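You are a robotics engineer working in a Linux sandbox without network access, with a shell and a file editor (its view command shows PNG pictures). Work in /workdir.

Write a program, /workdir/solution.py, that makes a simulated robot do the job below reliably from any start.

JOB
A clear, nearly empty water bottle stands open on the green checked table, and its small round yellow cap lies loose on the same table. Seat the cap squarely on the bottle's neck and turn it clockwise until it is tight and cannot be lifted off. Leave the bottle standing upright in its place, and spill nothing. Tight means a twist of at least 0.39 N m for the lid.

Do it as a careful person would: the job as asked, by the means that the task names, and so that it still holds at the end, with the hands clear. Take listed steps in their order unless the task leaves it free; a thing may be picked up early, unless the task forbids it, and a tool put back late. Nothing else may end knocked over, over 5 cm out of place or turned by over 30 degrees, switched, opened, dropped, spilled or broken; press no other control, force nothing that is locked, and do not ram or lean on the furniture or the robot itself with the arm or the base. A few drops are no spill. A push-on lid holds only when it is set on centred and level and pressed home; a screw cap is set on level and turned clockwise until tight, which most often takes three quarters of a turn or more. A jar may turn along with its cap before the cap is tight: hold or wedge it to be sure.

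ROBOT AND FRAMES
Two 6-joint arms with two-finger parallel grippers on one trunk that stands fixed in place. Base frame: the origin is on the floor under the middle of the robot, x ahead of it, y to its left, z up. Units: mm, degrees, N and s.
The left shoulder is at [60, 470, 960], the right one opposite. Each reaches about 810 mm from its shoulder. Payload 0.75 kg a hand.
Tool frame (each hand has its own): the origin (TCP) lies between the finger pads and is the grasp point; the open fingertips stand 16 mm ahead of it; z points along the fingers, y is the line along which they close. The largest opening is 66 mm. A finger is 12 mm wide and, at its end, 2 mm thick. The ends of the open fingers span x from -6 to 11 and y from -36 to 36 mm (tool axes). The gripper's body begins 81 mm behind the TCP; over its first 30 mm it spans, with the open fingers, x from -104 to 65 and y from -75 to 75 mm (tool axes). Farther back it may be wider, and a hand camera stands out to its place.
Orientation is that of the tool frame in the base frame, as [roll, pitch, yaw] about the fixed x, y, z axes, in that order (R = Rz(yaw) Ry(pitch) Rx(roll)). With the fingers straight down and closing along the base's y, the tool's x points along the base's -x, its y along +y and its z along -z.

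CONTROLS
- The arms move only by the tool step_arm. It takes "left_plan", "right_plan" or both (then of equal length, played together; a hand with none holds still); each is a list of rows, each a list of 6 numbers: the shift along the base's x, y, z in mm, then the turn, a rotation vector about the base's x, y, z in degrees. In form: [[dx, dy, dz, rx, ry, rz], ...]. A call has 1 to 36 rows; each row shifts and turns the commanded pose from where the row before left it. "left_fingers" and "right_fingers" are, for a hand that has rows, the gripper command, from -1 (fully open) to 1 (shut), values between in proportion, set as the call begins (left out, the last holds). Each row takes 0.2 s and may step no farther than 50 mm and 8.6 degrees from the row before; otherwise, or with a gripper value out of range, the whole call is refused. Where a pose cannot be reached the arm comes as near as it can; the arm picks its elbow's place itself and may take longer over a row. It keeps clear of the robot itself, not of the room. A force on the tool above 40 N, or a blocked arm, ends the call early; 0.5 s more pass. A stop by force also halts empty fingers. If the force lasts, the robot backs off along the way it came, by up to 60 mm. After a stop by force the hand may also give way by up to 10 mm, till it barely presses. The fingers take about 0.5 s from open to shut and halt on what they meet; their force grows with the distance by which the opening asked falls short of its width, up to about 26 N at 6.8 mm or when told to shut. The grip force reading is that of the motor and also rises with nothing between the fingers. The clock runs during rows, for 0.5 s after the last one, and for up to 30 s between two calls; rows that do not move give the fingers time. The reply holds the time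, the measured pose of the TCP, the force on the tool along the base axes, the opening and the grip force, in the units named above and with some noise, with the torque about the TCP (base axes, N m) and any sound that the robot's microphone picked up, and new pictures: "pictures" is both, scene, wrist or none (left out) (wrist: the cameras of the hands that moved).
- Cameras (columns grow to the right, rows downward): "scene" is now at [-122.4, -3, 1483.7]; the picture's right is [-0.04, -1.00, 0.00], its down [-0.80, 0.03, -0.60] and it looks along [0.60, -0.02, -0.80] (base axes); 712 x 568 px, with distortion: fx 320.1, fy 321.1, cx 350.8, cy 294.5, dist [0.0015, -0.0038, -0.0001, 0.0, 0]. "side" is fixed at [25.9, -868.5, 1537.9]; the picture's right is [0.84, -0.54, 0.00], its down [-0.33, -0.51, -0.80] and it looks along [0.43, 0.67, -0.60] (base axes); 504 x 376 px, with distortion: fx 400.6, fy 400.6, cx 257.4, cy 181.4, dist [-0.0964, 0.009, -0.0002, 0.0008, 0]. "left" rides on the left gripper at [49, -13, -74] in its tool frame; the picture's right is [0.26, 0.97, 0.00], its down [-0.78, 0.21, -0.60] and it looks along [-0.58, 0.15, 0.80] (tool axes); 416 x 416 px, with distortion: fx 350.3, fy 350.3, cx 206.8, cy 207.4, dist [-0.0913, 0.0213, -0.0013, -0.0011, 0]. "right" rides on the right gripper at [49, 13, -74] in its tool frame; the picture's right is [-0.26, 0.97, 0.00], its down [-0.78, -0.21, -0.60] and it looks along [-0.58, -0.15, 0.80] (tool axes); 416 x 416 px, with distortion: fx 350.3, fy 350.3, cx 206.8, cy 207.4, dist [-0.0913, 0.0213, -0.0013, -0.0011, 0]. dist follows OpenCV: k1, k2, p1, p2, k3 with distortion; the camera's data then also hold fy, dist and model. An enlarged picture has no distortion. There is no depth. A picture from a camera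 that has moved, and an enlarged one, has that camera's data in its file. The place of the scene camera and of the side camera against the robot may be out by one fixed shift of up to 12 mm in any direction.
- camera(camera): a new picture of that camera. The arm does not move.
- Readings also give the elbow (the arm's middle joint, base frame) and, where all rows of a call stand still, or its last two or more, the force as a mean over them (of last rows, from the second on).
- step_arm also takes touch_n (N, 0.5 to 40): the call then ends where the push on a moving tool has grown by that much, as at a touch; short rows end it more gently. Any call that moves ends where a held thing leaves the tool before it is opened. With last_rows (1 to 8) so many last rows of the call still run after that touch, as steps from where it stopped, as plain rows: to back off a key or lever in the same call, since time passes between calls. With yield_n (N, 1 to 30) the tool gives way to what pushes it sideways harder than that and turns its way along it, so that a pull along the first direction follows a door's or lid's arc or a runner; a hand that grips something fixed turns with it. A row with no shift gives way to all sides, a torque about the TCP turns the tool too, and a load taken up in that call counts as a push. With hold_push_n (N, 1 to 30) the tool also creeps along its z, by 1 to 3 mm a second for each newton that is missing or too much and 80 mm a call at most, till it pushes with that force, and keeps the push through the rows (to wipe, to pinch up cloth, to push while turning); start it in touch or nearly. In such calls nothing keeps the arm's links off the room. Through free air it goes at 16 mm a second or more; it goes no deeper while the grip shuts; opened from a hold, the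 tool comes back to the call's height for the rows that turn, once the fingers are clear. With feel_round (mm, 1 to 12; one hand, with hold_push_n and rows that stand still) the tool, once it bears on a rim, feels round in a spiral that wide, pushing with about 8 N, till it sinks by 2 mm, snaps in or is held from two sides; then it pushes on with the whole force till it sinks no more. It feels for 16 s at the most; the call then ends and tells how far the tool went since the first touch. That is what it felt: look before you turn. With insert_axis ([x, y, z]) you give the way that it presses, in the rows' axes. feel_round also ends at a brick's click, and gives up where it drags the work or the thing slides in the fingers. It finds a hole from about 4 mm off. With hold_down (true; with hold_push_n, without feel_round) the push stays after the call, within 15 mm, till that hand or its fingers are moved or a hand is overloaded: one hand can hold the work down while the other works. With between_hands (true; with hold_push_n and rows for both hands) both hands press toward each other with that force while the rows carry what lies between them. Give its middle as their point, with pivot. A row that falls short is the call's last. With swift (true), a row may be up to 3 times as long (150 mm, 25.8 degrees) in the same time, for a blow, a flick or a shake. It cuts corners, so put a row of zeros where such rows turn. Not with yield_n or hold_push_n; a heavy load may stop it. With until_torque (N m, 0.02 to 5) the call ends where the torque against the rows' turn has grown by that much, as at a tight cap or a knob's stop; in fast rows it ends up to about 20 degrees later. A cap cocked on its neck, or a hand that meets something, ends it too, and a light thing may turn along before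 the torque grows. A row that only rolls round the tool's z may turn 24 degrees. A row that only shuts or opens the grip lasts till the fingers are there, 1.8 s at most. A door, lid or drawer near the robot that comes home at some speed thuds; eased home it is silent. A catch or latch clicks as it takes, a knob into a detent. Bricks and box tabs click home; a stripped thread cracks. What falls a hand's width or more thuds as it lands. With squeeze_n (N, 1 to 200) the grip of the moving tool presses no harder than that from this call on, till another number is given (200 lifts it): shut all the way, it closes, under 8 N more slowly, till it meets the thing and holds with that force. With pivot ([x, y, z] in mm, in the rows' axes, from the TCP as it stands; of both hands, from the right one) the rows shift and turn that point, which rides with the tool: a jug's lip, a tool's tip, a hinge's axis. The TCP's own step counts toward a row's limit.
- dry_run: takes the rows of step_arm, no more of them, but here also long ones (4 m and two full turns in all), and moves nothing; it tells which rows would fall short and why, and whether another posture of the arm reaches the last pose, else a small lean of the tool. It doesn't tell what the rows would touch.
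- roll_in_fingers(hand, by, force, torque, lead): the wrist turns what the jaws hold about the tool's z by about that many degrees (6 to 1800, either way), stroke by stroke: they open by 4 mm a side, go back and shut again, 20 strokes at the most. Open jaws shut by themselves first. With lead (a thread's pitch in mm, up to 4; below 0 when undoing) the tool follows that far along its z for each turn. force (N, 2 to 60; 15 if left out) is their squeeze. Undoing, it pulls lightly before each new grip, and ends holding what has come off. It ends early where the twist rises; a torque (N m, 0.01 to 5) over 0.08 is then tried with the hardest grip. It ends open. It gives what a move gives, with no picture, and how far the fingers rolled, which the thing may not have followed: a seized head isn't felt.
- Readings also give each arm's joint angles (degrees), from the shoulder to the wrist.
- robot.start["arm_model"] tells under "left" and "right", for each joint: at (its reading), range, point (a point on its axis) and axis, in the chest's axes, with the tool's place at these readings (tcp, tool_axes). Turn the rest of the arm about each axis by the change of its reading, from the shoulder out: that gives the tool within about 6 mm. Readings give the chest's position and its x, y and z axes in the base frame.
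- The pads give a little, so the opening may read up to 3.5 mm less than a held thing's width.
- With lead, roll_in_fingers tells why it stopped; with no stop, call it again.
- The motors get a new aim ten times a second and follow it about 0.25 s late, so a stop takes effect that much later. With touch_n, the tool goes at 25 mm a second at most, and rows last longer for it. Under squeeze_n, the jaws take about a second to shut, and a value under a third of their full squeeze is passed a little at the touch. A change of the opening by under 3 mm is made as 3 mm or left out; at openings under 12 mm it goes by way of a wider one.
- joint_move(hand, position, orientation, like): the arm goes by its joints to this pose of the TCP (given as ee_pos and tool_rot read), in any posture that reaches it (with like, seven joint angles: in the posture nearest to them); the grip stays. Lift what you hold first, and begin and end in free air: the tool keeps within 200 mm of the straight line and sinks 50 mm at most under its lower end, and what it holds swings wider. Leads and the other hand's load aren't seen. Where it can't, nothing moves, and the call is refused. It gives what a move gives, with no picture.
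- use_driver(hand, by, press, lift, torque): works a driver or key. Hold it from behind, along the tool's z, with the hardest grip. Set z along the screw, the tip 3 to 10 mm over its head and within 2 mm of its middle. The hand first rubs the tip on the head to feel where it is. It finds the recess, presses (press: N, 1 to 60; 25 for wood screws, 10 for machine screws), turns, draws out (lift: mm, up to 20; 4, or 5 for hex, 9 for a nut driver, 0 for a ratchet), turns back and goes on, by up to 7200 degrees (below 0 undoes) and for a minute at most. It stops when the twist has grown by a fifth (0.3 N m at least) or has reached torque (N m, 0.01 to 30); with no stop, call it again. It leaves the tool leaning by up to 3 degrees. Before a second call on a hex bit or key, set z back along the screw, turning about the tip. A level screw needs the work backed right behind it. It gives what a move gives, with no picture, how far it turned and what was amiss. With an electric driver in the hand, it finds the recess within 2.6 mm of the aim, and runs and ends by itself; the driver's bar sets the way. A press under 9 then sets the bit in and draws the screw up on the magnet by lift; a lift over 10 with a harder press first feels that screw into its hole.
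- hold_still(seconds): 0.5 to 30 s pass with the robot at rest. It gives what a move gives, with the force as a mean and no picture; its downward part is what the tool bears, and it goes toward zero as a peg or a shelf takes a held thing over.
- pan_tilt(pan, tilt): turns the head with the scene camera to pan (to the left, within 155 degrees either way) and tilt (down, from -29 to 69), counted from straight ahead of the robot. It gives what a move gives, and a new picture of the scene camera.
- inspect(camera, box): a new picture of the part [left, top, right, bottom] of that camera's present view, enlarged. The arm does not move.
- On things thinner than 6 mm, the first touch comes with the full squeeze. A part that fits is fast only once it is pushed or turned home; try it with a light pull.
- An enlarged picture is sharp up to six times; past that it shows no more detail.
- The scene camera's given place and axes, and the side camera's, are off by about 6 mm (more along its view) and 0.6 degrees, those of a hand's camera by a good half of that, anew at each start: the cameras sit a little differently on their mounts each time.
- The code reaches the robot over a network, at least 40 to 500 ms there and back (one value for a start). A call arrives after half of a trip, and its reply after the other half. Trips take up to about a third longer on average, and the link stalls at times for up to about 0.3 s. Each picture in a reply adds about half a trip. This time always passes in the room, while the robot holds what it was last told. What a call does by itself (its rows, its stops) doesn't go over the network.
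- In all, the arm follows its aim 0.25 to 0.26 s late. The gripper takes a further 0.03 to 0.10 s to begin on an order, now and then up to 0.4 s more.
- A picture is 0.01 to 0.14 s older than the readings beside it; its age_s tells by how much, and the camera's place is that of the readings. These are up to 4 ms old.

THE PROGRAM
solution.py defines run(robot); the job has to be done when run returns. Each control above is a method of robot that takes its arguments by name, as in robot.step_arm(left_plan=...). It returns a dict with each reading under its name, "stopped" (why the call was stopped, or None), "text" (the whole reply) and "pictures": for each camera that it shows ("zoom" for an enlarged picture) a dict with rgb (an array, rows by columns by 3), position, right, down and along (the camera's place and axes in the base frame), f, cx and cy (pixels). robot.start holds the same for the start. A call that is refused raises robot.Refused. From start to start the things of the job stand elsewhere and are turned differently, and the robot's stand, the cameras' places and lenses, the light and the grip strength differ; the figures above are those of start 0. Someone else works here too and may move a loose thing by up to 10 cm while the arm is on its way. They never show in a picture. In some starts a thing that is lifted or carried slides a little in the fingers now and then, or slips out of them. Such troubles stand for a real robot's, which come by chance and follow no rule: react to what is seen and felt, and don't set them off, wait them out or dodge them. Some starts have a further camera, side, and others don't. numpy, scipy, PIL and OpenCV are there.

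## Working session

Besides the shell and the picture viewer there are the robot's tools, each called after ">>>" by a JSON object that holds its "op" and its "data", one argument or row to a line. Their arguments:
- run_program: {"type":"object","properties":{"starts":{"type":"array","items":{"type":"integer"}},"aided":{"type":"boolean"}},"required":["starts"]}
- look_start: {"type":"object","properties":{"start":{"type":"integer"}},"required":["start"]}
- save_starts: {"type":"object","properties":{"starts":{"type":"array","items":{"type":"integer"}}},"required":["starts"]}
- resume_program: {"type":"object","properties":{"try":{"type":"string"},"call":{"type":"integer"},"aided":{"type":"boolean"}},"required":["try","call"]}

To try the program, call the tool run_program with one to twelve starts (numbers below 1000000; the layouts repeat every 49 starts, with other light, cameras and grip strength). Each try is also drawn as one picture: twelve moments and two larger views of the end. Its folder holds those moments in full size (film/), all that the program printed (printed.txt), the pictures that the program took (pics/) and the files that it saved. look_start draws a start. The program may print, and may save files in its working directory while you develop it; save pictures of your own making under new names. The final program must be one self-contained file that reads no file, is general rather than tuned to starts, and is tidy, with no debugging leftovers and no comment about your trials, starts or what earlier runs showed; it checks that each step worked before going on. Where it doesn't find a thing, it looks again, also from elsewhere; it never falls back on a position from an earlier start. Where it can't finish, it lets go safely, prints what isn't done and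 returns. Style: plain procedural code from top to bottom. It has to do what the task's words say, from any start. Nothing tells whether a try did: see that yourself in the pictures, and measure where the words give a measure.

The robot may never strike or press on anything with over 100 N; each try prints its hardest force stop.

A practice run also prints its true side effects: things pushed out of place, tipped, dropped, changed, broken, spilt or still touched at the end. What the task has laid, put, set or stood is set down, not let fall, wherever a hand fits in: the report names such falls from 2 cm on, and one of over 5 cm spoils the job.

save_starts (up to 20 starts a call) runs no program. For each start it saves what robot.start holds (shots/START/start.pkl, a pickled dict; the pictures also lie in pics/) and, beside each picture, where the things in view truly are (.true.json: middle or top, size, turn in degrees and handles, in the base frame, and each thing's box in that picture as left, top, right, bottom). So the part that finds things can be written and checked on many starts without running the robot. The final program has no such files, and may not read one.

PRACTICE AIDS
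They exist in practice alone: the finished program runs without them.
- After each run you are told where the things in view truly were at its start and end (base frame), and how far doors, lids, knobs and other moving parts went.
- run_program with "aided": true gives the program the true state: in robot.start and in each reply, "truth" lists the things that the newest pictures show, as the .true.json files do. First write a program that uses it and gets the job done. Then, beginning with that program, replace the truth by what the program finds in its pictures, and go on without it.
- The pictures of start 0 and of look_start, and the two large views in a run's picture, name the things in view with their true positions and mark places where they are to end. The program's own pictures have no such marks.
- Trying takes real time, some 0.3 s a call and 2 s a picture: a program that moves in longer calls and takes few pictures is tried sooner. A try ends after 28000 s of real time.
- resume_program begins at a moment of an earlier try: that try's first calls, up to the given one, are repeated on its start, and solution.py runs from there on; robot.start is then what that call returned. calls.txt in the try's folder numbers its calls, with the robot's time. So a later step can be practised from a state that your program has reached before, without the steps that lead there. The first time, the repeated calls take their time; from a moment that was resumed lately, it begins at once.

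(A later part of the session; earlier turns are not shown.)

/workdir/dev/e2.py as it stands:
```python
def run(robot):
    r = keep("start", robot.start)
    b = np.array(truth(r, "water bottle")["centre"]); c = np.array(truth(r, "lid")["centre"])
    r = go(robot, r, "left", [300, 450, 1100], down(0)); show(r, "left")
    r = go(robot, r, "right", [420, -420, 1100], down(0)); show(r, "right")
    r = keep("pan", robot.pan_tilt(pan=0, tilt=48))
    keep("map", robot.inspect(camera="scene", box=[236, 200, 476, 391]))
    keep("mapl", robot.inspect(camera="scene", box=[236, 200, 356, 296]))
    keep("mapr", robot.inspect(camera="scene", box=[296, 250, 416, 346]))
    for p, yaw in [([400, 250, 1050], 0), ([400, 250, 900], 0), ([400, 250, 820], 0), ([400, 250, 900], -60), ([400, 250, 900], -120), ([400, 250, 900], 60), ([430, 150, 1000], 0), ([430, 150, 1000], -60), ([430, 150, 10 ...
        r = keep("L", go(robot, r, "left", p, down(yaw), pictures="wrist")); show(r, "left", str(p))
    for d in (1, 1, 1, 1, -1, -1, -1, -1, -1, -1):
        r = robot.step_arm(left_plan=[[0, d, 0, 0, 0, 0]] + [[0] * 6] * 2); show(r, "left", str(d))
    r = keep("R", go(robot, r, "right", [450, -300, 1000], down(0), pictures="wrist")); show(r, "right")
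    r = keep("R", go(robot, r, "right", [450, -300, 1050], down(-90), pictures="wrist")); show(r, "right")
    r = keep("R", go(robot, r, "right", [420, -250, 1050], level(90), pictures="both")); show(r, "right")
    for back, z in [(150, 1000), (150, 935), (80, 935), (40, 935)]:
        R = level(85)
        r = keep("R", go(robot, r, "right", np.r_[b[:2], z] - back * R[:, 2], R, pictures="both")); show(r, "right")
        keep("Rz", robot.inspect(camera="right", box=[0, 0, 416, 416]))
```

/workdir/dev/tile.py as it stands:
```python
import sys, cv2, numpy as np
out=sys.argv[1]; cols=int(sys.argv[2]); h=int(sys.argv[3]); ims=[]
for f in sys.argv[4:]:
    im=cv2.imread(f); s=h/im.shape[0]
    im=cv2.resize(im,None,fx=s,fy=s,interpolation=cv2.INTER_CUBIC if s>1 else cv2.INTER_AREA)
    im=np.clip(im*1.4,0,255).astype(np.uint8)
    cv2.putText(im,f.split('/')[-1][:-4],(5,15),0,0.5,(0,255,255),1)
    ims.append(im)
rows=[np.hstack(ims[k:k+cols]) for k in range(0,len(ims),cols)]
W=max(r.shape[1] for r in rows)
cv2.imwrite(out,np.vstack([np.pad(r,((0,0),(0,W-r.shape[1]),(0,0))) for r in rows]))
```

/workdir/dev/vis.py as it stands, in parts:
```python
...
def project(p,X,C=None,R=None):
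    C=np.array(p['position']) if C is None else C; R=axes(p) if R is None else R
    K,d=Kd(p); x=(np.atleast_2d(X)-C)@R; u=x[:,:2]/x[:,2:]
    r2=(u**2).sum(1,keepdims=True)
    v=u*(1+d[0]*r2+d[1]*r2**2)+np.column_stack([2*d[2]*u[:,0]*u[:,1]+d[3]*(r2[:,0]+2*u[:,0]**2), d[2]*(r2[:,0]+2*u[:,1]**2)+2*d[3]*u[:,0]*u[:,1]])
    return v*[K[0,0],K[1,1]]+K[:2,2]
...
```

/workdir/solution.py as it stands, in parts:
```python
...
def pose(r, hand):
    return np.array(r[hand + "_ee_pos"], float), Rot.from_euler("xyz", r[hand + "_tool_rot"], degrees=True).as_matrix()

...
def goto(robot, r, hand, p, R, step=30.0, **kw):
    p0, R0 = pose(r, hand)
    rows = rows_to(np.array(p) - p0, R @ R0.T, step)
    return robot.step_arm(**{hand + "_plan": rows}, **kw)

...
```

```bash
cd /workdir; cat > dev/core.py <<'E'
"""Screw the loose yellow cap onto the open water bottle."""

import cv2
import numpy as np
from scipy import ndimage
from scipy.optimize import least_squares
from scipy.spatial.transform import Rotation

# The things of the job (mm). Shapes are stacks of circles: (radius, height above the middle).
TABLE_Z = 750.0
CAP_HEIGHT = 13.0
CAP_SHAPE = ((16.0, -6.5), (16.0, 5.0), (14.8, 6.5))
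RING_SHAPE = ((16.0, -2.0), (16.0, 2.0))
RING_HEIGHT = 199.0
RIM_OVER_RING = 14.0

# The robot (mm, degrees).
SHOULDER = {"left": np.array([60.0, 470.0, 960.0]), "right": np.array([60.0, -470.0, 960.0])}
UPPER_ARM = np.array([60.0, 0.0, 300.0])
FOREARM = 300.0
HAND = 199.75
FINGER_CORNERS = np.array([[8.5, -33.3, 16.0], [8.5, 33.3, 16.0]])
FRICTION_BAND = np.array([0.2, 0.85, 0.45, 0.3, 0.25, 0.35])
UP = np.array([0.0, 0.0, 1.0])
STILL = [0.0] * 6

state = {}


class CannotFinish(Exception):
    """A step failed in a way that trying again does not mend."""


# ---------------------------------------------------------------- geometry

def turn(vector):
    """Rotation matrix of a rotation vector in degrees."""
    return Rotation.from_rotvec(vector, degrees=True).as_matrix()


def turn_vector(matrix):
    return Rotation.from_matrix(matrix).as_rotvec(degrees=True)


def fingers_down(yaw, tilt=0.0):
    """Tool axes with the fingers down, leaning outward by tilt; the camera looks toward yaw."""
    return turn([0, 0, yaw]) @ turn([0, 180.0 - tilt, 0])


def fingers_level(yaw):
    """Tool axes with the fingers level, pointing toward yaw, and the camera on top."""
    return turn([0, 0, yaw]) @ np.array([[0.0, 0, 1], [0, -1, 0], [1, 0, 0]])


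def tool_pose(hand, joints):
    upper = turn([0, 0, joints[0]]) @ turn([0, joints[1], 0])
    fore = upper @ turn([0, joints[2], 0])
    axes = fore @ Rotation.from_euler("ZYZ", joints[3:], degrees=True).as_matrix()
    return SHOULDER[hand] + upper @ UPPER_ARM + fore[:, 2] * FOREARM + axes[:, 2] * HAND, axes


def wrist_reach(hand, position, axes):
    return np.linalg.norm(position - HAND * axes[:, 2] - SHOULDER[hand])


def joint_angles(hand, position, axes):
    """The six joint angles of a tool pose, signed as on the right arm."""
    wrist = position - HAND * axes[:, 2] - SHOULDER[hand]
    upper = np.linalg.norm(UPPER_ARM)
    span = min(np.linalg.norm(wrist), upper + FOREARM - 0.01)
    crank = np.arctan2(UPPER_ARM[0], UPPER_ARM[2])
    at_shoulder = np.arccos((upper ** 2 + span ** 2 - FOREARM ** 2) / (2 * upper * span))
    at_elbow = np.arccos((upper ** 2 + FOREARM ** 2 - span ** 2) / (2 * upper * FOREARM))
    arm = np.degrees([np.arctan2(wrist[1], wrist[0]),
                      np.arctan2(np.hypot(*wrist[:2]), wrist[2]) - at_shoulder - crank,
                      np.pi - at_elbow + crank])
    fore = turn([0, 0, arm[0]]) @ turn([0, arm[1] + arm[2], 0])
    return np.r_[arm, Rotation.from_matrix(fore.T @ axes).as_euler("ZYZ", degrees=True)]


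# ---------------------------------------------------------------- moving

def call(control, **arguments):
    state["reply"] = getattr(state["robot"], control)(**arguments)
    return state["reply"]


def reading(hand, name):
    return state["reply"][hand + "_" + name]


def read_pose(hand):
    axes = Rotation.from_euler("xyz", reading(hand, "tool_rot"), degrees=True).as_matrix()
    return np.array(reading(hand, "ee_pos"), float), axes


def pose(hand):
    """The TCP as it is read, with the axes that the tool truly has."""
    position, axes = read_pose(hand)
    return position, state["lean"][hand] @ axes


def step(hand, rows, fingers=None, **options):
    if fingers is not None:
        options[hand + "_fingers"] = float(fingers)
    return call("step_arm", **{hand + "_plan": [[float(v) for v in row] for row in rows]}, **options)


def move(hand, position, axes, pace=30.0, **options):
    """Go straight to a pose, leading each joint by its friction band. Tells why it stopped early."""
    start, start_axes = read_pose(hand)
    axes = state["lean"][hand].T @ axes
    shift, swing = position - start, turn_vector(axes @ start_axes.T)
    count = int(np.clip(np.ceil(max(np.linalg.norm(shift) / pace, np.linalg.norm(swing) / 6.0)), 1, 33))
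    lead = first_lead = state["lead"][hand]
    joints, last, last_axes, rows = joint_angles(hand, start, start_axes), start, start_axes, []
    for share in np.arange(1, count + 1) / count:
        onward = joint_angles(hand, start + share * shift, turn(share * swing) @ start_axes)
        lead = np.clip(lead + 4.0 * (onward - joints), -FRICTION_BAND, FRICTION_BAND)
        joints = onward
        aim, aim_axes = tool_pose(hand, joints + lead - first_lead)
        rows.append(np.r_[aim - last, turn_vector(aim_axes @ last_axes.T)])
        last, last_axes = aim, aim_axes
    stopped = step(hand, rows + [STILL] * 2, **options)["stopped"]
    short = joints - joint_angles(hand, *read_pose(hand))
    state["lead"][hand] = np.zeros(6) if stopped else np.clip(lead + short, -FRICTION_BAND, FRICTION_BAND)
    return stopped


def go(hand, position, axes, within=4.0, pace=30.0):
    """Move through free air and trim until the readings are within that many mm of the pose."""
    for _ in range(5):
        stopped = move(hand, position, axes, pace)
        if stopped:
            raise CannotFinish("the %s arm was stopped on its way: %s" % (hand, stopped))
        now, now_axes = pose(hand)
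        miss = np.linalg.norm((position - now) * [1.0, 1.0, 0.5])
        if miss < within and np.linalg.norm(turn_vector(axes @ now_axes.T)) < 0.5 + 0.4 * within:
            return
    if miss > 15.0:
        raise CannotFinish("the %s hand cannot reach %s" % (hand, np.round(position)))


def set_fingers(hand, opening, squeeze=200.0):
    step(hand, [STILL] * 6, fingers=1.0 - opening / 33.0, squeeze_n=squeeze)
    return reading(hand, "opening")


# ---------------------------------------------------------------- seeing

def take(camera, box=None):
    """A picture, or an enlarged part of one; a hand camera gets its calibrated place and axes."""
    if box is None:
        picture = state["robot"].camera(camera=camera)["pictures"][camera]
    else:
        picture = state["robot"].inspect(camera=camera, box=[int(v) for v in box])["pictures"]["zoom"]
    return as_view(camera, picture)


def as_view(camera, picture):
    place = np.array(picture["position"], float)
    axes = Rotation.from_matrix(np.column_stack([picture[k] for k in ("right", "down", "along")])).as_matrix()
    if camera in SHOULDER:
        tcp, tool = read_pose(camera)
        place = tcp + state["lean"][camera] @ (place - tcp + tool @ state["mount"][camera])
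        axes = state["lean"][camera] @ axes
    lens = np.array([[picture["f"], 0, picture["cx"]], [0, picture.get("fy", picture["f"]), picture["cy"]], [0, 0, 1]])
    return {"rgb": picture["rgb"], "place": place, "axes": axes, "lens": lens,
            "dist": np.array(picture.get("dist", np.zeros(5)), float)}


def project(view, points):
    local = (np.atleast_2d(points) - view["place"]) @ view["axes"]
    flat = local[:, :2] / np.maximum(local[:, 2:], 1.0)
    square = np.sum(flat ** 2, axis=1, keepdims=True)
    k1, k2, p1, p2 = view["dist"][:4]
    flat = flat * (1 + k1 * square + k2 * square ** 2 + 2 * flat @ [[p2], [p1]]) + square * [p2, p1]
    return flat * np.diag(view["lens"])[:2] + view["lens"][:2, 2]


def rays(view, pixels):
    flat = cv2.undistortPoints(np.array(pixels, float).reshape(-1, 1, 2), view["lens"], view["dist"])[:, 0]
    directions = np.c_[flat, np.ones(len(flat))] @ view["axes"].T
    return directions / np.linalg.norm(directions, axis=1, keepdims=True)


def on_level(view, pixels, height):
    """Where the rays of these pixels meet a level plane."""
    directions = rays(view, pixels)
    return view["place"] + directions * (height - view["place"][2]) / np.minimum(directions[:, 2:], -0.02)


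def colours(rgb):
    return cv2.split(cv2.GaussianBlur(rgb.astype(np.float32), (0, 0), 0.8) + 3.0)


def cloth_pattern(rgb):
    """How green each pixel is, and which pixels may show the cloth."""
    red, green, blue = colours(rgb)
    pattern = np.log(green / red)
    usable = (green > 0.4 * np.percentile(green, 90)) & (blue > 0.8 * red) & (pattern > -0.15)
    near = np.ones((25, 25), np.uint8)
    usable &= cv2.dilate(cv2.GaussianBlur(pattern * usable, (0, 0), 2), near, iterations=2) > 0.35
    return pattern, cv2.erode(usable.astype(np.uint8), np.ones((3, 3), np.uint8)) > 0


def map_cloth(view):
    """The cloth's checks as seen from straight above (2 mm a cell), blurred and sharp, with slopes."""
    x, y = np.mgrid[100:1000:2.0, -600:600:2.0]
    pixels = project(view, np.c_[x.ravel(), y.ravel(), np.full(x.size, TABLE_Z)]).astype(np.float32)
    pattern, usable = cloth_pattern(cv2.remap(view["rgb"], pixels.reshape(*x.shape, 2), None, cv2.INTER_LINEAR))
    weight = usable.astype(np.float32)
    layers = {}
    for name, blur in (("blurred", 3.5), ("sharp", 0.8)):
        layer = cv2.GaussianBlur(pattern * weight, (0, 0), blur) / (cv2.GaussianBlur(weight, (0, 0), blur) + 1e-3)
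        layers[name] = np.dstack([layer, *np.gradient(layer, 2.0), weight])
    return layers


def cloth_at(points, layer):
    cells = ((points[None, :, 1::-1] - [-600.0, 100.0]) / 2.0).astype(np.float32)
    return cv2.remap(state["cloth"][layer], cells, None, cv2.INTER_LINEAR)[0]


def align_to_cloth(place, directions, seen, spread):
    """Shift and turn a camera until its rays meet the map's checks, from a small patch outward."""
    swing, agreement = np.eye(3), 0.0
    for radius in np.repeat([55, 80, 120, 180, 260, 900, 1000], 5):
        chosen = spread < radius
        ray = directions[chosen] @ swing.T
        offsets = ray * (TABLE_Z - place[2]) / np.minimum(ray[:, 2:], -0.05)
        cloth = cloth_at(place + offsets, "sharp" if radius == 1000 else "blurred")
        on = cloth[:, 3] > 0.9
        if on.sum() < 50:
            return 0.0, place, swing
        cloth, ray, offsets, value = cloth[on], ray[on], offsets[on], seen[chosen][on]
        scale = cloth[:, 0].std() + 1e-6
        error = (cloth[:, 0] - cloth[:, 0].mean()) / scale - (value - value.mean()) / (value.std() + 1e-6)
        slope = np.c_[cloth[:, 1:3], -np.sum(cloth[:, 1:3] * ray[:, :2], axis=1) / ray[:, 2]] / scale
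        jacobian = np.c_[slope, np.radians(np.cross(offsets, slope))]
        weighted = jacobian.T / (1 + (error / 0.7) ** 2)
        change = -np.linalg.solve(weighted @ jacobian + np.diag([0.05] * 3 + [2.0] * 3), weighted @ error)
        place, swing = place + change[:3], turn(change[3:]) @ swing
        agreement = np.mean(abs(error) < 0.6)
    return agreement, place, swing


def calibrate_lean(hand, picture):
    """Find the hand's true tilt and yaw from the checks that its camera sees. Tells its true height."""
    view = as_view(hand, picture)
    pattern, usable = cloth_pattern(view["rgb"])
    pixels = np.argwhere(usable[2::5, 2::5])[:, ::-1] * 5 + 2
    if len(pixels) < 400:
        return None
    directions = rays(view, pixels)
    points = on_level(view, pixels, TABLE_Z)
    keep = (directions[:, 2] < -0.36) & (cloth_at(points, "sharp")[:, 3] > 0.9)
    if keep.sum() < 400:
        return None
    directions, points, seen = directions[keep], points[keep], pattern[pixels[keep, 1], pixels[keep, 0]]
    shifts = np.mgrid[-32:33:4.0, -32:33:4.0, 0:1].reshape(3, -1).T
    results = []
    for seed in points[np.linspace(0, len(points) - 1, 7).astype(int)[1:-1]]:
        spread = np.linalg.norm(points - seed, axis=1)
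        patch = spread < 55
        value = seen[patch] - seen[patch].mean()
        shift = max(shifts, key=lambda s: value @ cloth_at(points[patch] + s, "blurred")[:, 0])
        results.append(align_to_cloth(view["place"] + shift, directions, seen, spread))
    agreement, place, swing = max(results, key=lambda result: result[0])
    lean = swing @ state["lean"][hand]
    note("lean", hand, np.round([r[0] for r in results], 2), turn_vector(lean), place - view["place"], len(seen))
    if agreement < 0.6 or np.linalg.norm(turn_vector(lean)) > 18.0:
        return None
    state["lean"][hand] = lean
    tcp = read_pose(hand)[0]
    return place[2] + (swing @ (tcp - view["place"]))[2]


def calibrate_mount(hand, picture):
    """Find where the camera sits on the hand from the corners of the open fingertips."""
    view = as_view(hand, picture)
    tcp, axes = pose(hand)
    brightness = cv2.GaussianBlur(view["rgb"].max(axis=2).astype(np.float32), (0, 0), 0.8)
    corners = []
    for corner in FINGER_CORNERS:
        outward = [1.0, -np.sign(corner[1]), 1.0]
        expected, beyond = project(view, tcp + np.array([corner, corner + outward]) @ axes.T)
        left, top = np.round(expected).astype(int) - 40
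        patch = brightness[top:top + 80, left:left + 80]
        labels = ndimage.label(patch < 0.5 * (np.percentile(patch, 4) + np.percentile(patch, 55)))[0]
        if not labels.any():
            return False
        finger = np.argwhere(labels == 1 + np.argmax(np.bincount(labels.ravel())[1:]))[:, ::-1] + [left, top]
        ahead = finger @ (beyond - expected) / np.linalg.norm(beyond - expected)
        corners.append(finger[ahead > ahead.max() - 1.5].mean(axis=0))
    fit = least_squares(lambda shift: (project(view, tcp + (FINGER_CORNERS - shift) @ axes.T) - corners).ravel(),
                        np.zeros(3))
    note("mount", hand, state["mount"][hand] + fit.x, fit.fun)
    if abs(fit.fun).max() > 2.5 or np.linalg.norm(state["mount"][hand] + fit.x) > 16.0:
        return False
    state["mount"][hand] = state["mount"][hand] + fit.x
    return True


def yellow_blobs(rgb, gap):
    """The pixels of each yellow patch; pieces less than gap pixels apart count as one."""
    red, green, blue = colours(rgb)
    yellow = (red - blue > 0.3 * (red + blue)) & (green > 0.62 * red) & (green < 0.99 * red) & (red - blue > 18)
    labels, count = ndimage.label(ndimage.distance_transform_edt(~yellow) <= gap / 2.0)
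    blobs = [np.argwhere(yellow & (labels == k + 1))[:, ::-1] for k in range(count)]
    return [blob for blob in blobs if len(blob) >= 25]


def shape_points(shape, middle, axis=UP):
    across = np.linalg.svd([axis])[2][1:]
    angles = np.linspace(0, 2 * np.pi, 72, endpoint=False)
    circle = np.c_[np.cos(angles), np.sin(angles)] @ across
    return np.vstack([middle + radius * circle + height * axis for radius, height in shape])


def fit_shape(view, blob, shape, guess, axis=UP):
    """The place at which a shape has the blob's outline, and the share of the outline that fits."""
    angles = np.linspace(0, 2 * np.pi, 60, endpoint=False)
    sides = np.array([np.cos(angles), np.sin(angles)])
    extent = np.max(blob @ sides, axis=0) + 0.2
    rim = blob[np.argmax(blob @ sides, axis=0)]
    whole = np.all((rim > 1) & (rim < np.array(view["rgb"].shape[1::-1]) - 2), axis=1)
    if whole.sum() < 25:
        return guess, 0.0
    tolerance = 0.5 + 0.008 * np.ptp(blob, axis=0).max()
    outline = shape_points(shape, np.zeros(3), axis)

    def misfit(middle):
        return (np.max(project(view, middle + outline) @ sides, axis=0) - extent)[whole] / tolerance

    middle = least_squares(misfit, guess, loss="soft_l1", diff_step=1e-4).x
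    fit = least_squares(misfit, middle, loss="cauchy", diff_step=1e-4)
    return fit.x, np.sum(abs(fit.fun) < 1.5) / len(angles)


def sightings(view, shape, guess, within):
    """The places of all yellow things of this shape within that many mm of the guess, nearest first."""
    distance = np.linalg.norm(guess - view["place"])
    found = []
    for blob in yellow_blobs(view["rgb"], 2.0 + 3.0 * view["lens"][0, 0] / distance):
        filled = len(blob) / max(cv2.contourArea(cv2.convexHull(blob.astype(np.int32))), 1.0)
        if (filled > 0.8) != (shape is CAP_SHAPE):
            continue
        start = view["place"] + distance * rays(view, [blob.mean(axis=0)])[0]
        if np.linalg.norm(start - guess) < within:
            middle, share = fit_shape(view, blob, shape, start)
            note("fit", "cap" if shape is CAP_SHAPE else "ring", len(blob), round(filled, 2), middle, round(share, 2))
            if share > 0.6 and np.linalg.norm(middle - guess) < within:
                found.append(middle)
    return sorted(found, key=lambda middle: np.linalg.norm(middle - guess))


def box_round(view, points, least):
    """A square part of the view that holds these points."""
    pixels = project(view, points)
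    size = np.array(view["rgb"].shape[1::-1])
    half = np.minimum(max(np.ptp(pixels, axis=0).max(), least) * size / size[1], size) / 2.0
    middle = np.clip((pixels.min(axis=0) + pixels.max(axis=0)) / 2.0, half, size - half)
    return np.r_[middle - half, middle + half]


def measure(hand, picture, shape, guess, within):
    """Find a thing in a hand camera's picture and measure its place in an enlarged one."""
    view = as_view(hand, picture)
    for rough in sightings(view, shape, guess, within):
        close = take(hand, box_round(view, rough + 1.35 * shape_points(shape, np.zeros(3)), 70))
        for middle in sightings(close, shape, rough, 25.0):
            return middle
    return None


def snap(hand):
    return state["robot"].camera(camera=hand)["pictures"][hand]


def survey():
    """Look over the table from the head. Gives the rough places of the cap and of the neck's ring."""
    whole = take("scene")
    corners = [[x, y, z] for x in (230, 720) for y in (-330, 330) for z in (TABLE_Z, TABLE_Z + 220)]
    view = take("scene", box_round(whole, corners, 100))
    if "cloth" not in state:
        state["cloth"] = map_cloth(view)
    places = {}
    for blob in yellow_blobs(view["rgb"], 8.0):
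        middle = (blob.min(axis=0) + blob.max(axis=0)) / 2.0
        filled = len(blob) / max(cv2.contourArea(cv2.convexHull(blob.astype(np.int32))), 1.0)
        name, shape, height = ("cap", CAP_SHAPE, CAP_HEIGHT / 2) if filled > 0.8 else ("ring", RING_SHAPE, RING_HEIGHT)
        place = on_level(view, [middle], TABLE_Z + height)[0]
        size = np.ptp(blob, axis=0) / np.ptp(project(view, shape_points(shape, place)), axis=0)
        if 200 < place[0] < 740 and abs(place[1]) < 350:
            note("survey", name, place, size, round(filled, 2), len(blob))
            if 0.8 < size[0] < 1.15 and 0.5 < size[1] < 1.25:
                places[name] = place
    return places

E
cat > dev/harness.py <<'E'


# ======================= development harness (not part of the final program)
import pickle as _pickle, time as _time
np.set_printoptions(precision=1, suppress=True, linewidth=170)
_LOG = []
def note(*a):
    print("   ", *a)
class _Spy:
    def __init__(s, robot):
        s._r = robot; s.start = robot.start; s.Refused = robot.Refused; s.n = 0
    def __getattr__(s, name):
        f = getattr(s._r, name)
        def g(**kw):
            r = f(**kw); s.n += 1
            _LOG.append((s.n, name, kw, r, {k: _pickle.loads(_pickle.dumps(state.get(k))) for k in ("lean", "mount")}))
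            t = ""
            for th in r.get("truth") or []:
                if th["name"] in ("water bottle", "lid"):
                    t += " | %s %s y%s t%s" % (th["name"][-6:], [int(v) for v in th["centre"]], th.get("yaw"), th.get("tilt"))
            if name in ("camera", "inspect", "pan_tilt"):
                print("%3d %s %s%s" % (s.n, name, list(kw.values()), t))
            else:
                h = "left" if "left_plan" in kw or kw.get("hand") == "left" else "right"
                o = {k: v for k, v in kw.items() if not k.endswith("plan") and k != "squeeze_n"}
                snd = [l for l in r["text"].split("\n") if "sound" in l or "hear" in l]
                print("%3d %5.1f %s %s q7 %s F %s M %s op %s/%s %s %s %s%s" % (s.n, r["clock"], h[0].upper(), r[h + "_ee_pos"], r[h + "_joint angles"][6], r[h + "_force"], r[h + "_moment"], r[h + "_opening"], r[h + "_grasp_force"], o or "", (r["stopped"] or "")[:110], snd or "", t))
            return r
        return g
_run = run
def run(robot):
    try:
        _run(_Spy(robot))
    finally:
        _pickle.dump((_LOG, {k: v for k, v in state.items() if k not in ("robot", "cloth")}), open("log.pkl", "wb"))
E
cat > dev/job1.py <<'E'

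def run(robot):
    state.update(robot=robot, reply=robot.start, lean={h: np.eye(3) for h in SHOULDER},
                 mount={h: np.zeros(3) for h in SHOULDER}, lead={h: np.zeros(6) for h in SHOULDER})
    go("left", np.array([330.0, 420, 1100]), fingers_down(0), 15)
    go("right", np.array([430.0, -430, 1100]), fingers_down(-90), 15)
    call("pan_tilt", pan=0, tilt=48)
    places = survey()
    cap, ring = places["cap"], places["ring"]
    level = fingers_level(75)
    go("right", np.array([420.0, -380, 1100]), level, 15)
    go("right", ring - 130 * level[:, 2] + 110 * UP, level, 15)
    go("right", ring - 130 * level[:, 2] + 30 * UP, level, 8)
    pic = snap("right"); calibrate_mount("right", pic); note(calibrate_lean("right", pic))
    ring = measure("right", pic, RING_SHAPE, ring, 150)
    IN = np.array([18.5, 0, 4.0])
    level = fingers_level(75 + turn_vector(state["lean"]["right"])[2])
    for back in (60, 30, 0):
        go("right", ring - level @ IN - back * level[:, 2], level, 2, 15)
        pic = snap("right"); calibrate_mount("right", pic); note(calibrate_lean("right", pic))
        ring = measure("right", pic, RING_SHAPE, ring, 40)
        p, R = pose("right"); note("ring in hand", (ring - p) @ R)
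    go("right", ring - level @ IN, level, 1.2)
    set_fingers("right", 0, 6); set_fingers("right", 0)
    pic = snap("right"); h0 = calibrate_lean("right", pic); note(h0)
    ring = measure("right", pic, RING_SHAPE, ring, 40)
    p, R = pose("right"); note("ring in hand", (ring - p) @ R)
    home = p
    take("scene", box_round(take("scene"), [ring], 95))
    # cap
    down = fingers_down(0)
    go("left", cap + [0, 0, 300], down, 15)
    go("left", cap + [-10, 0, 110], down, 8)
    pic = snap("left"); calibrate_mount("left", pic); note(calibrate_lean("left", pic))
    cap = measure("left", pic, CAP_SHAPE, cap, 120)
    CIN = np.array([1.0, 0, 11.5])
    down = fingers_down(turn_vector(state["lean"]["left"])[2])
    for up in (30, 0):
        go("left", cap - down @ CIN + up * UP, down, 1.5, 15)
        pic = snap("left"); calibrate_mount("left", pic); note(calibrate_lean("left", pic))
        cap = measure("left", pic, CAP_SHAPE, cap, 40)
        p, R = pose("left"); note("cap in hand", (cap - p) @ R)
    set_fingers("left", 0, 6); set_fingers("left", 0)
    go("left", p + [0, 0, 100], down, 8)
    p, R = pose("left")
    cap = measure("left", snap("left"), CAP_SHAPE, p + R @ CIN, 30); CIN = (cap - p) @ R; note("cap in hand", CIN)
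    go("left", np.array([380.0, 260, 1050]), down, 8)
    # carry
    spot = np.array([425.0, 140, home[2]])
    go("right", home + 25 * UP, level, 8, 10)
    go("right", spot + 25 * UP, level, 4, 15)
    note(calibrate_lean("right", snap("right")))
    go("right", spot + 15 * UP, level, 2, 15)
    note(calibrate_lean("right", snap("right")))
    move("right", spot - 25 * UP, level, 4, touch_n=4)
    pic = snap("right"); note(calibrate_lean("right", pic))
    ring = measure("right", pic, RING_SHAPE, pose("right")[0] + level @ IN, 40)
    p, R = pose("right"); note("ring in hand", (ring - p) @ R)
    go("left", ring + [-20, 0, 90], down, 4)
    pic = snap("left"); note(calibrate_lean("left", pic))
    note(measure("left", pic, RING_SHAPE, ring, 90))
    take("scene", box_round(take("scene"), [ring], 95))
E
cat > b.sh <<'E'
#!/bin/sh
cd /workdir; cat "$@" dev/harness.py > solution.py; python3 -m py_compile solution.py
E
chmod +x b.sh; ./b.sh dev/core.py dev/job1.py
```

```text
(no output)
```

>>> {"op": "run_program", "data": {
  "starts": [6],
  "aided": true
}}

```text
start 6: the program crashed; ended at 11 s after 5 calls; force stops 0; side effects: none; picture: runs/008_start6/film.png
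truly, at the start (base frame, mm): water bottle middle [395.0, -116.0, 856.0], turned -16.0 degrees; lid middle [450.0, 100.0, 756.0], turned -90.0 degrees
truly, at the end (base frame, mm): water bottle middle [395.0, -116.0, 856.0], turned -16.0 degrees; notebook leaf middle [654.0, -371.0, 750.0], its own corners [[562.0, -307.0, 750.0], [562.0, -437.0, 750.0], [746.0, -436.0, 752.0], [746.0, -306.0, 752.0]], 100% lying open
  1   3.5 L [329.7, 420.4, 1104.4] q7 9.6 F [7.6, -2.4, -1.2] M [0.1, -0.17, 0.08] op 66.1/0.1    | bottle [395, -116, 856] y-16.0 t0
  2   8.0 R [428.9, -431.3, 1100.4] q7 96.3 F [-12.7, -0.6, -8.3] M [0.02, -0.07, 0.01] op 66.1/0.1    | bottle [395, -116, 856] y-16.0 t0
  3 pan_tilt [0, 48] | bottle [395, -116, 856] y-16.0 t0
  4 camera ['scene'] | bottle [395, -116, 856] y-16.0 t0
  5 inspect ['scene', [136, 125, 565, 467]] | bottle [395, -116, 856] y-16.0 t0
    survey ring [567.1 336.2 949. ] [2.8 2.8] 0.32 301
    survey ring [481.  291.1 949. ] [2.4 1.9] 0.18 160
    survey cap [ 561.1 -157.6  756.5] [1.  0.4] 0.81 49
    survey cap [446.7 102.4 756.5] [0.9 0.9] 1.08 258
Traceback (most recent call last):
  File "solution.py", line 495, in run
    _run(_Spy(robot))
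    ~~~~^^^^^^^^^^^^^
  File "solution.py", line 409, in run
    cap, ring = places["cap"], places["ring"]
                               ~~~~~~^^^^^^^^
KeyError: 'ring'
```

```bash
cd /workdir; python3 - <<'E'
s=open('dev/core.py').read()
i=s.index('def survey():')
s=s[:i]+'''def survey():
    """Look over the table from the head. Gives the rough places of the cap and of the neck's ring."""
    whole = take("scene")
    corners = [[x, y, TABLE_Z] for x in (230, 900) for y in (-330, 330)]
    view = take("scene", box_round(whole, corners, 100))
    if "cloth" not in state:
        state["cloth"] = map_cloth(view)
    places = {}
    for blob in yellow_blobs(view["rgb"], 10.0, 8):
        near = on_level(view, [blob.mean(axis=0)], TABLE_Z + RING_HEIGHT)[0]
        width = np.ptp(blob, axis=0).max() * np.linalg.norm(near - view["place"]) / view["lens"][0, 0]
        if width > 45.0 or not (80 < near[0] < 740 and abs(near[1]) < 350):
            continue
        close = take("scene", box_round(whole, [near], 95))
        for name, shape, height in (("cap", CAP_SHAPE, CAP_HEIGHT / 2), ("ring", RING_SHAPE, RING_HEIGHT)):
            guess = on_level(view, [blob.mean(axis=0)], TABLE_Z + height)[0]
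            for middle in sightings(close, shape, guess, 100.0):
                places[name] = on_level(close, project(close, middle), TABLE_Z + height)[0]
    return places

'''
s=s.replace('def yellow_blobs(rgb, gap):','def yellow_blobs(rgb, gap, least=25):').replace('if len(blob) >= 25]','if len(blob) >= least]')
open('dev/core.py','w').write(s)
E
./b.sh dev/core.py dev/job1.py
```

```text
(no output)
```

>>> {"op": "run_program", "data": {
  "starts": [6],
  "aided": true
}}

```text
start 6: the program crashed; ended at 26 s after 16 calls; force stops 0; side effects: none; picture: runs/009_start6/film.png
truly, at the start (base frame, mm): water bottle middle [395.0, -116.0, 856.0], turned -16.0 degrees; lid middle [450.0, 100.0, 756.0], turned -90.0 degrees
truly, at the end (base frame, mm): water bottle middle [395.0, -116.0, 856.0], turned -16.0 degrees; ballpoint pen middle [604.0, -98.0, 755.0], turned -73.0 degrees; lid middle [450.0, 100.0, 756.0], turned -90.0 degrees; printer power button middle [705.0, -24.0, 796.0], slid to -0.0 (shut 0.0, open 2.0); printer test button middle [701.0, -5.0, 796.0], slid to -0.0 (shut 0.0, open 2.0); notebook leaf middle [654.0, -371.0, 750.0], its own corners [[562.0, -307.0, 750.0], [562.0, -437.0, 750.0], [746.0, -436.0, 752.0], [746.0, -306.0, 752.0]], 100% lying open; printer feed button middle [698.0, 13.0, 796.0], slid to -0.0 (shut 0.0, open 2.0); label printer middle [743.0, 2.0, 775.0], turned -80.0 degrees; paper end middle [746.0, 2.0, 790.0], its own corners [[747.0, 30.0, 764.0], [756.0, -25.0, 764.0], [763.0, -24.0, 808.0], [754.0, 31.0, 808.0]], 40% lying open; full paper roll middle [668.0, 133.0, 778.0], turned 60.0 degrees; lid release button middle [745.0, 50.0, 798.0], slid to -0.0 (shut 0.0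, open 3.0); printer lid middle [770.0, 7.0, 801.0], turned to 0.3 degrees (shut 0.0, open 112.0)
truly, parts that move: printer power button slides from 0 (shut) to 2 (open) mm: -0 at the start, -0 to -0 on the way, -0 at the end; printer test button slides from 0 (shut) to 2 (open) mm: -0 at the start, -0 to -0 on the way, -0 at the end; printer feed button slides from 0 (shut) to 2 (open) mm: -0 at the start, -0 to -0 on the way, -0 at the end; lid release button slides from 0 (shut) to 3 (open) mm: -0 at the start, -0 to -0 on the way, -0 at the end; printer lid turns from 0 (shut) to 112 (open) degrees: 0.3 at the start, 0.3 to 0.3 on the way, 0.3 at the end
 inspect ['scene', [343, 235, 462, 330]] | bottle [395, -116, 856] y-16.0 t0
    fit ring 371 0.63 [ 746.6 -200.5  588.5] 0.33
    fit ring 964 0.29 [ 404.4 -120.9  939.1] 0.8
  8 inspect ['scene', [342, 243, 461, 338]] | bottle [395, -116, 856] y-16.0 t0
    fit ring 372 0.64 [ 751.9 -201.7  582.9] 0.33
    fit ring 957 0.28 [ 403.9 -120.8  939.6] 0.8
  9 inspect ['scene', [256, 272, 375, 367]] | bottle [395, -116, 856] y-16.0 t0
    fit cap 3562 1.01 [460.9 103.8 737. ] 1.0
 10  17.6 R [419.8, -379.4, 1100.5] q7 59.0 F [0.6, -2.3, 4.8] M [-0.29, 0.14, -0.24] op 66.1/0.1    | bottle [395, -116, 856] y-16.0 t0
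 11  20.1 R [360.2, -243.9, 1058.5] q7 44.5 F [13.8, -1.4, -4.7] M [0.15, -0.09, 0.31] op 66.1/0.2    | bottle [395, -116, 856] y-16.0 t0
 12  21.9 R [358.6, -244.5, 979.6] q7 25.8 F [2.4, 2.0, 6.9] M [-0.39, 0.1, -0.04] op 66.1/0.1    | bottle [395, -116, 856] y-16.0 t0 | lid [450, 100, 756] y-90.0 t0
 13 camera ['right'] | bottle [395, -116, 856] y-16.0 t0 | lid [450, 100, 756] y-90.0 t0
    mount right [-7.   2.1  2.6] [  6.6  24.7  -5.3 -22.4]
    lean right [0.8 0.8 0.8 0.8 0.8] [-1.1  1.1 -1.6] [-7.4 -8.7  0.7] 3204
    978.7008708491961
    fit ring 227 0.25 [ 481.9 -102.7  960.1] 0.5
    fit ring 417 0.29 [ 401.2 -195.2  991. ] 0.33
    fit ring 347 0.58 [400.7 -92.4 946. ] 0.87
 14 inspect ['right', [181, 61, 251, 131]] | bottle [395, -116, 856] y-16.0 t0 | lid [450, 100, 756] y-90.0 t0
    fit ring 16484 0.42 [ 398.4 -104.6  950.9] 0.78
 15  25.7 R [378.8, -166.9, 930.8] q7 16.5 F [-9.0, -5.0, 6.1] M [0.26, -0.02, 0.19] op 66.1/0.0    | bottle [395, -116, 856] y-16.0 t0 | lid [450, 100, 756] y-90.0 t0
 16 camera ['right'] | bottle [395, -116, 856] y-16.0 t0 | lid [450, 100, 756] y-90.0 t0
    mount right [ 1.4  0.3 -2. ] [-0.1 -0.6  0.1  0.5]
    lean right [0.  0.8 0.8 0.7 0.8] [-1.2  1.2 -1.4] [-6.4 -6.  -3. ] 3399
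    927.6835519408514
    fit ring 1661 0.33 [ 391.2 -176.2  964.5] 0.4
Traceback (most recent call last):
  File "solution.py", line 495, in run
    _run(_Spy(robot))
    ~~~~^^^^^^^^^^^^^
  File "solution.py", line 422, in run
    p, R = pose("right"); note("ring in hand", (ring - p) @ R)
                                                ~~~~~^~~
TypeError: unsupported operand type(s) for -: 'NoneType' and 'float'
```

```bash
cd /workdir; P=runs/009_start6/pics; ls $P/*.png | tr '\n' ' '; python3 dev/tile.py my/a.png 4 420 $(ls $P/*zoom.png | sed -n '3p;5p') $(ls $P/*right.png | tail -2) $(ls $P/*zoom.png | tail -1)
```

```text
runs/009_start6/pics/000_left.png runs/009_start6/pics/000_right.png runs/009_start6/pics/000_scene.png runs/009_start6/pics/000_side.png runs/009_start6/pics/004_scene.png runs/009_start6/pics/005_scene.png runs/009_start6/pics/006_zoom.png runs/009_start6/pics/007_zoom.png runs/009_start6/pics/008_zoom.png runs/009_start6/pics/009_zoom.png runs/009_start6/pics/010_zoom.png runs/009_start6/pics/015_right.png runs/009_start6/pics/016_zoom.png runs/009_start6/pics/019_right.png 
```

View /workdir/my/a.png

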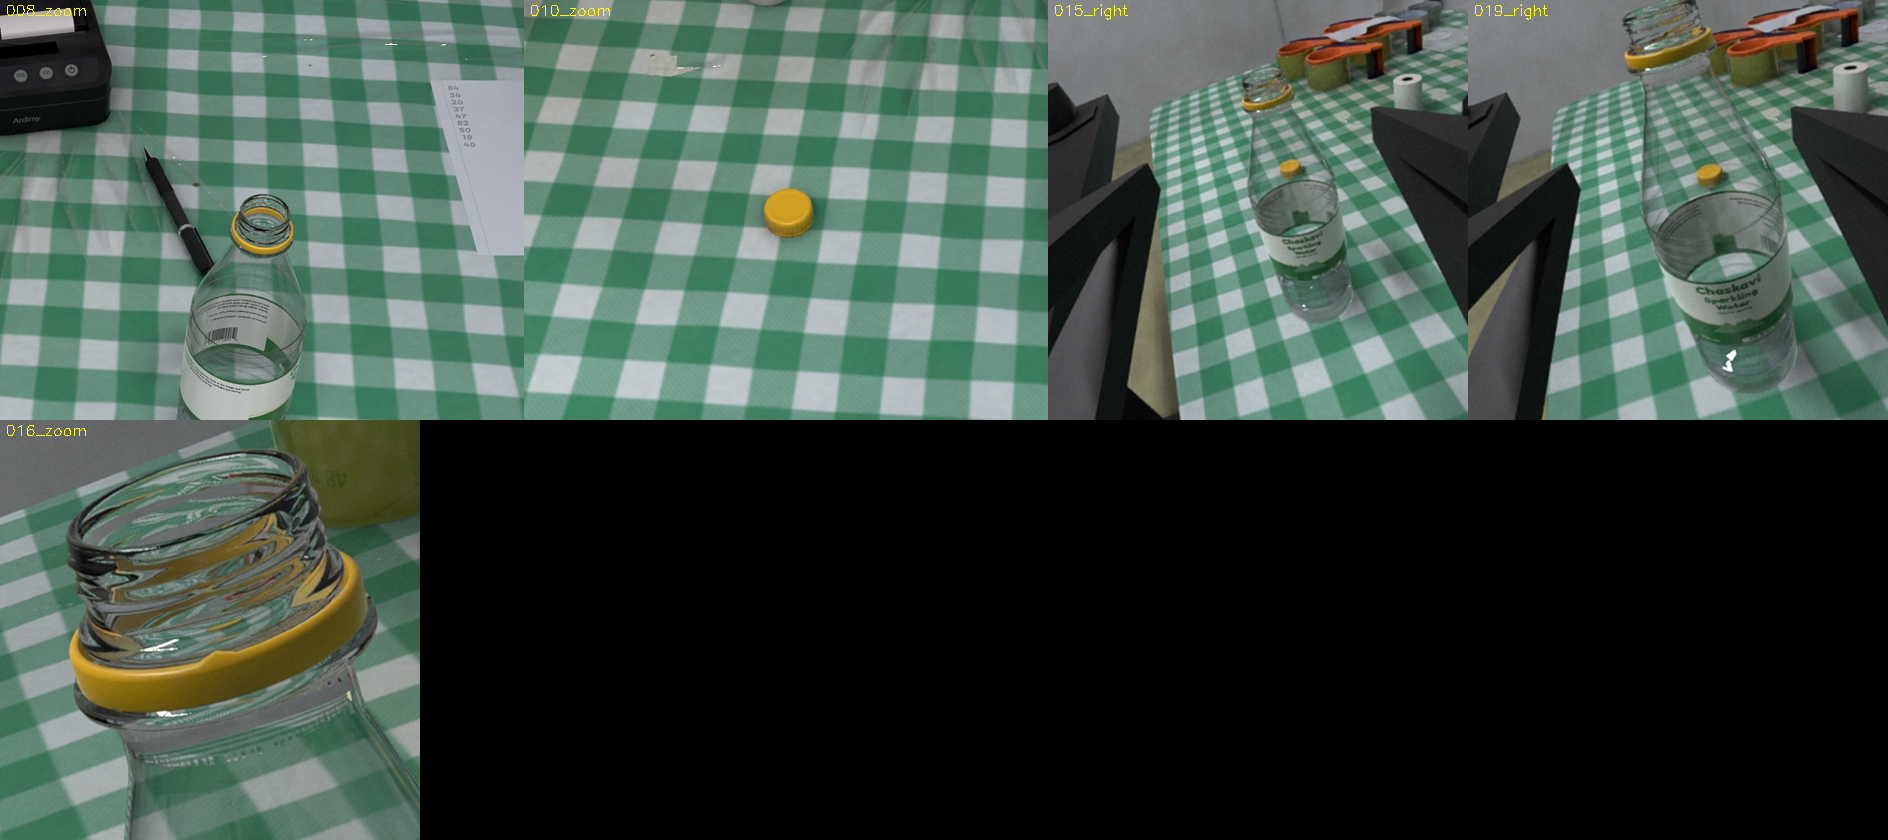

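```bash
cd /workdir; python3 - <<'E'
s=open('dev/core.py').read()
s=s.replace('''    return {"rgb": picture["rgb"], "place"''','''    rgb = picture["rgb"].astype(np.float32)
    if "dist" in picture:
        darkest = cv2.blur(rgb, (3, 3)).min(axis=2)
        white = np.median(rgb[darkest >= np.percentile(darkest, 96)], axis=0)
        state["gain"][camera] = (150.0 / np.maximum(white, 1.0)).astype(np.float32)
    return {"rgb": rgb * state["gain"][camera], "place"''')
s=s.replace('cv2.GaussianBlur(rgb.astype(np.float32), (0, 0), 0.8) + 3.0','cv2.GaussianBlur(rgb, (0, 0), 0.8) + 3.0')
s=s.replace("(green > 0.62 * red) & (green < 0.99 * red) & (red - blue > 18)","(green > 0.6 * red) & (green < 0.87 * red) & (red - blue > 20)")
s=s.replace("(blue > 0.8 * red) & (pattern > -0.15)","(blue > 0.85 * red) & (pattern > -0.15)").replace("iterations=2) > 0.35","iterations=2) > 0.28")
s=s.replace('''    brightness = cv2.GaussianBlur(view["rgb"].max(axis=2).astype(np.float32), (0, 0), 0.8)
''','''    brightness = np.maximum(cv2.GaussianBlur(view["rgb"][..., 1], (0, 0), 0.8), state["brightest"][hand])
    state["brightest"][hand] = brightness
''')
s=s.replace("patch < 0.5 * (np.percentile(patch, 4) + np.percentile(patch, 55))","patch < 0.6 * np.percentile(patch, 4) + 0.4 * np.percentile(patch, 65)")
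s=s.replace('''    if whole.sum() < 25:
        return guess, 0.0
''','''    clear = np.ones(len(angles), bool)
    if shape is RING_SHAPE:
        # The far side of the ring is seen through the neck, which shifts it.
        behind = np.diff(project(view, [guess, guess + axis]), axis=0)[0]
        clear = behind @ sides < 0.35 * np.linalg.norm(behind)
    whole &= clear
    if whole.sum() < 25:
        return guess, 0.0
''').replace("np.sum(abs(fit.fun) < 1.5) / len(angles)","np.sum(abs(fit.fun) < 1.5) / clear.sum()")
open('dev/core.py','w').write(s)
s=open('dev/job1.py').read()
s=s.replace('lead={h: np.zeros(6) for h in SHOULDER})','lead={h: np.zeros(6) for h in SHOULDER},\n                 gain={}, brightest={h: 0.0 for h in SHOULDER})')
s=s.replace('''    level = fingers_level(75)
''','''    level = fingers_level(75)
    for h in SHOULDER: calibrate_mount(h, snap(h))
''')
open('dev/job1.py','w').write(s)
E
cat > dev/off.py <<'E'
import pickle, sys, time
exec(open('/workdir/dev/core.py').read())
np.set_printoptions(precision=2, suppress=True, linewidth=170)
VERB=True
def note(*a):
    if VERB: print('   ',*a)
def views(run):
    """yield (n, camera, view, picture, reply) for each picture of a logged run"""
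    L,S=pickle.load(open(run+'/log.pkl','rb'))
    state.clear(); state.update(S); state['gain']={}
    for n,name,kw,r,st in L:
        state.update(st)
        if 'left_ee_pos' in r and name not in('camera','inspect'): state['reply']=r
        for k,p in (r.get('pictures') or {}).items():
            cam=kw['camera'] if k=='zoom' else k
            yield n,cam,k=='zoom',as_view(cam,p),p,r
E
cat > /tmp/t7.py <<'E'
exec(open('dev/off.py').read())
out=[]
for n,cam,z,v,p,r in views(sys.argv[1]):
    if n<5: continue
    im=np.clip(v['rgb']*1.3,0,255).astype(np.uint8)
    if cam=='scene' and not z: continue
    for b in yellow_blobs(v['rgb'],10,8): im[b[:,1],b[:,0]]=(255,0,255)
    im=cv2.resize(im,(int(im.shape[1]*416/im.shape[0]),416)); out.append(im[:,(im.shape[1]-416)//2:][:,:416])
    print(n,cam,state['gain'][cam],list(r.keys())[:6])
cv2.imwrite('my/a.png',np.vstack([np.hstack(out[:4]),np.hstack(out[4:8])])[...,::-1])
E
python3 /tmp/t7.py runs/009_start6;  ./b.sh dev/core.py dev/job1.py
```

```text
5 scene [1.29 1.27 1.24] ['stopped', 'text', '2.10 times; it has an f, cx and cy of its own', 'truth', 'pictures']
6 scene [1.29 1.27 1.24] ['stopped', 'text', '5.98 times; it has an f, cx and cy of its own', 'truth', 'pictures']
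7 scene [1.29 1.27 1.24] ['stopped', 'text', '5.98 times; it has an f, cx and cy of its own', 'truth', 'pictures']
8 scene [1.29 1.27 1.24] ['stopped', 'text', '5.98 times; it has an f, cx and cy of its own', 'truth', 'pictures']
9 scene [1.29 1.27 1.24] ['stopped', 'text', '5.98 times; it has an f, cx and cy of its own', 'truth', 'pictures']
13 right [1.15 1.09 1.07] ['stopped', 'text', 'taken', 'truth', 'pictures']
14 right [1.15 1.09 1.07] ['stopped', 'text', '5.77 times; it has an f, cx and cy of its own', 'truth', 'pictures']
16 right [1.19 1.12 1.11] ['stopped', 'text', 'taken', 'truth', 'pictures']
```

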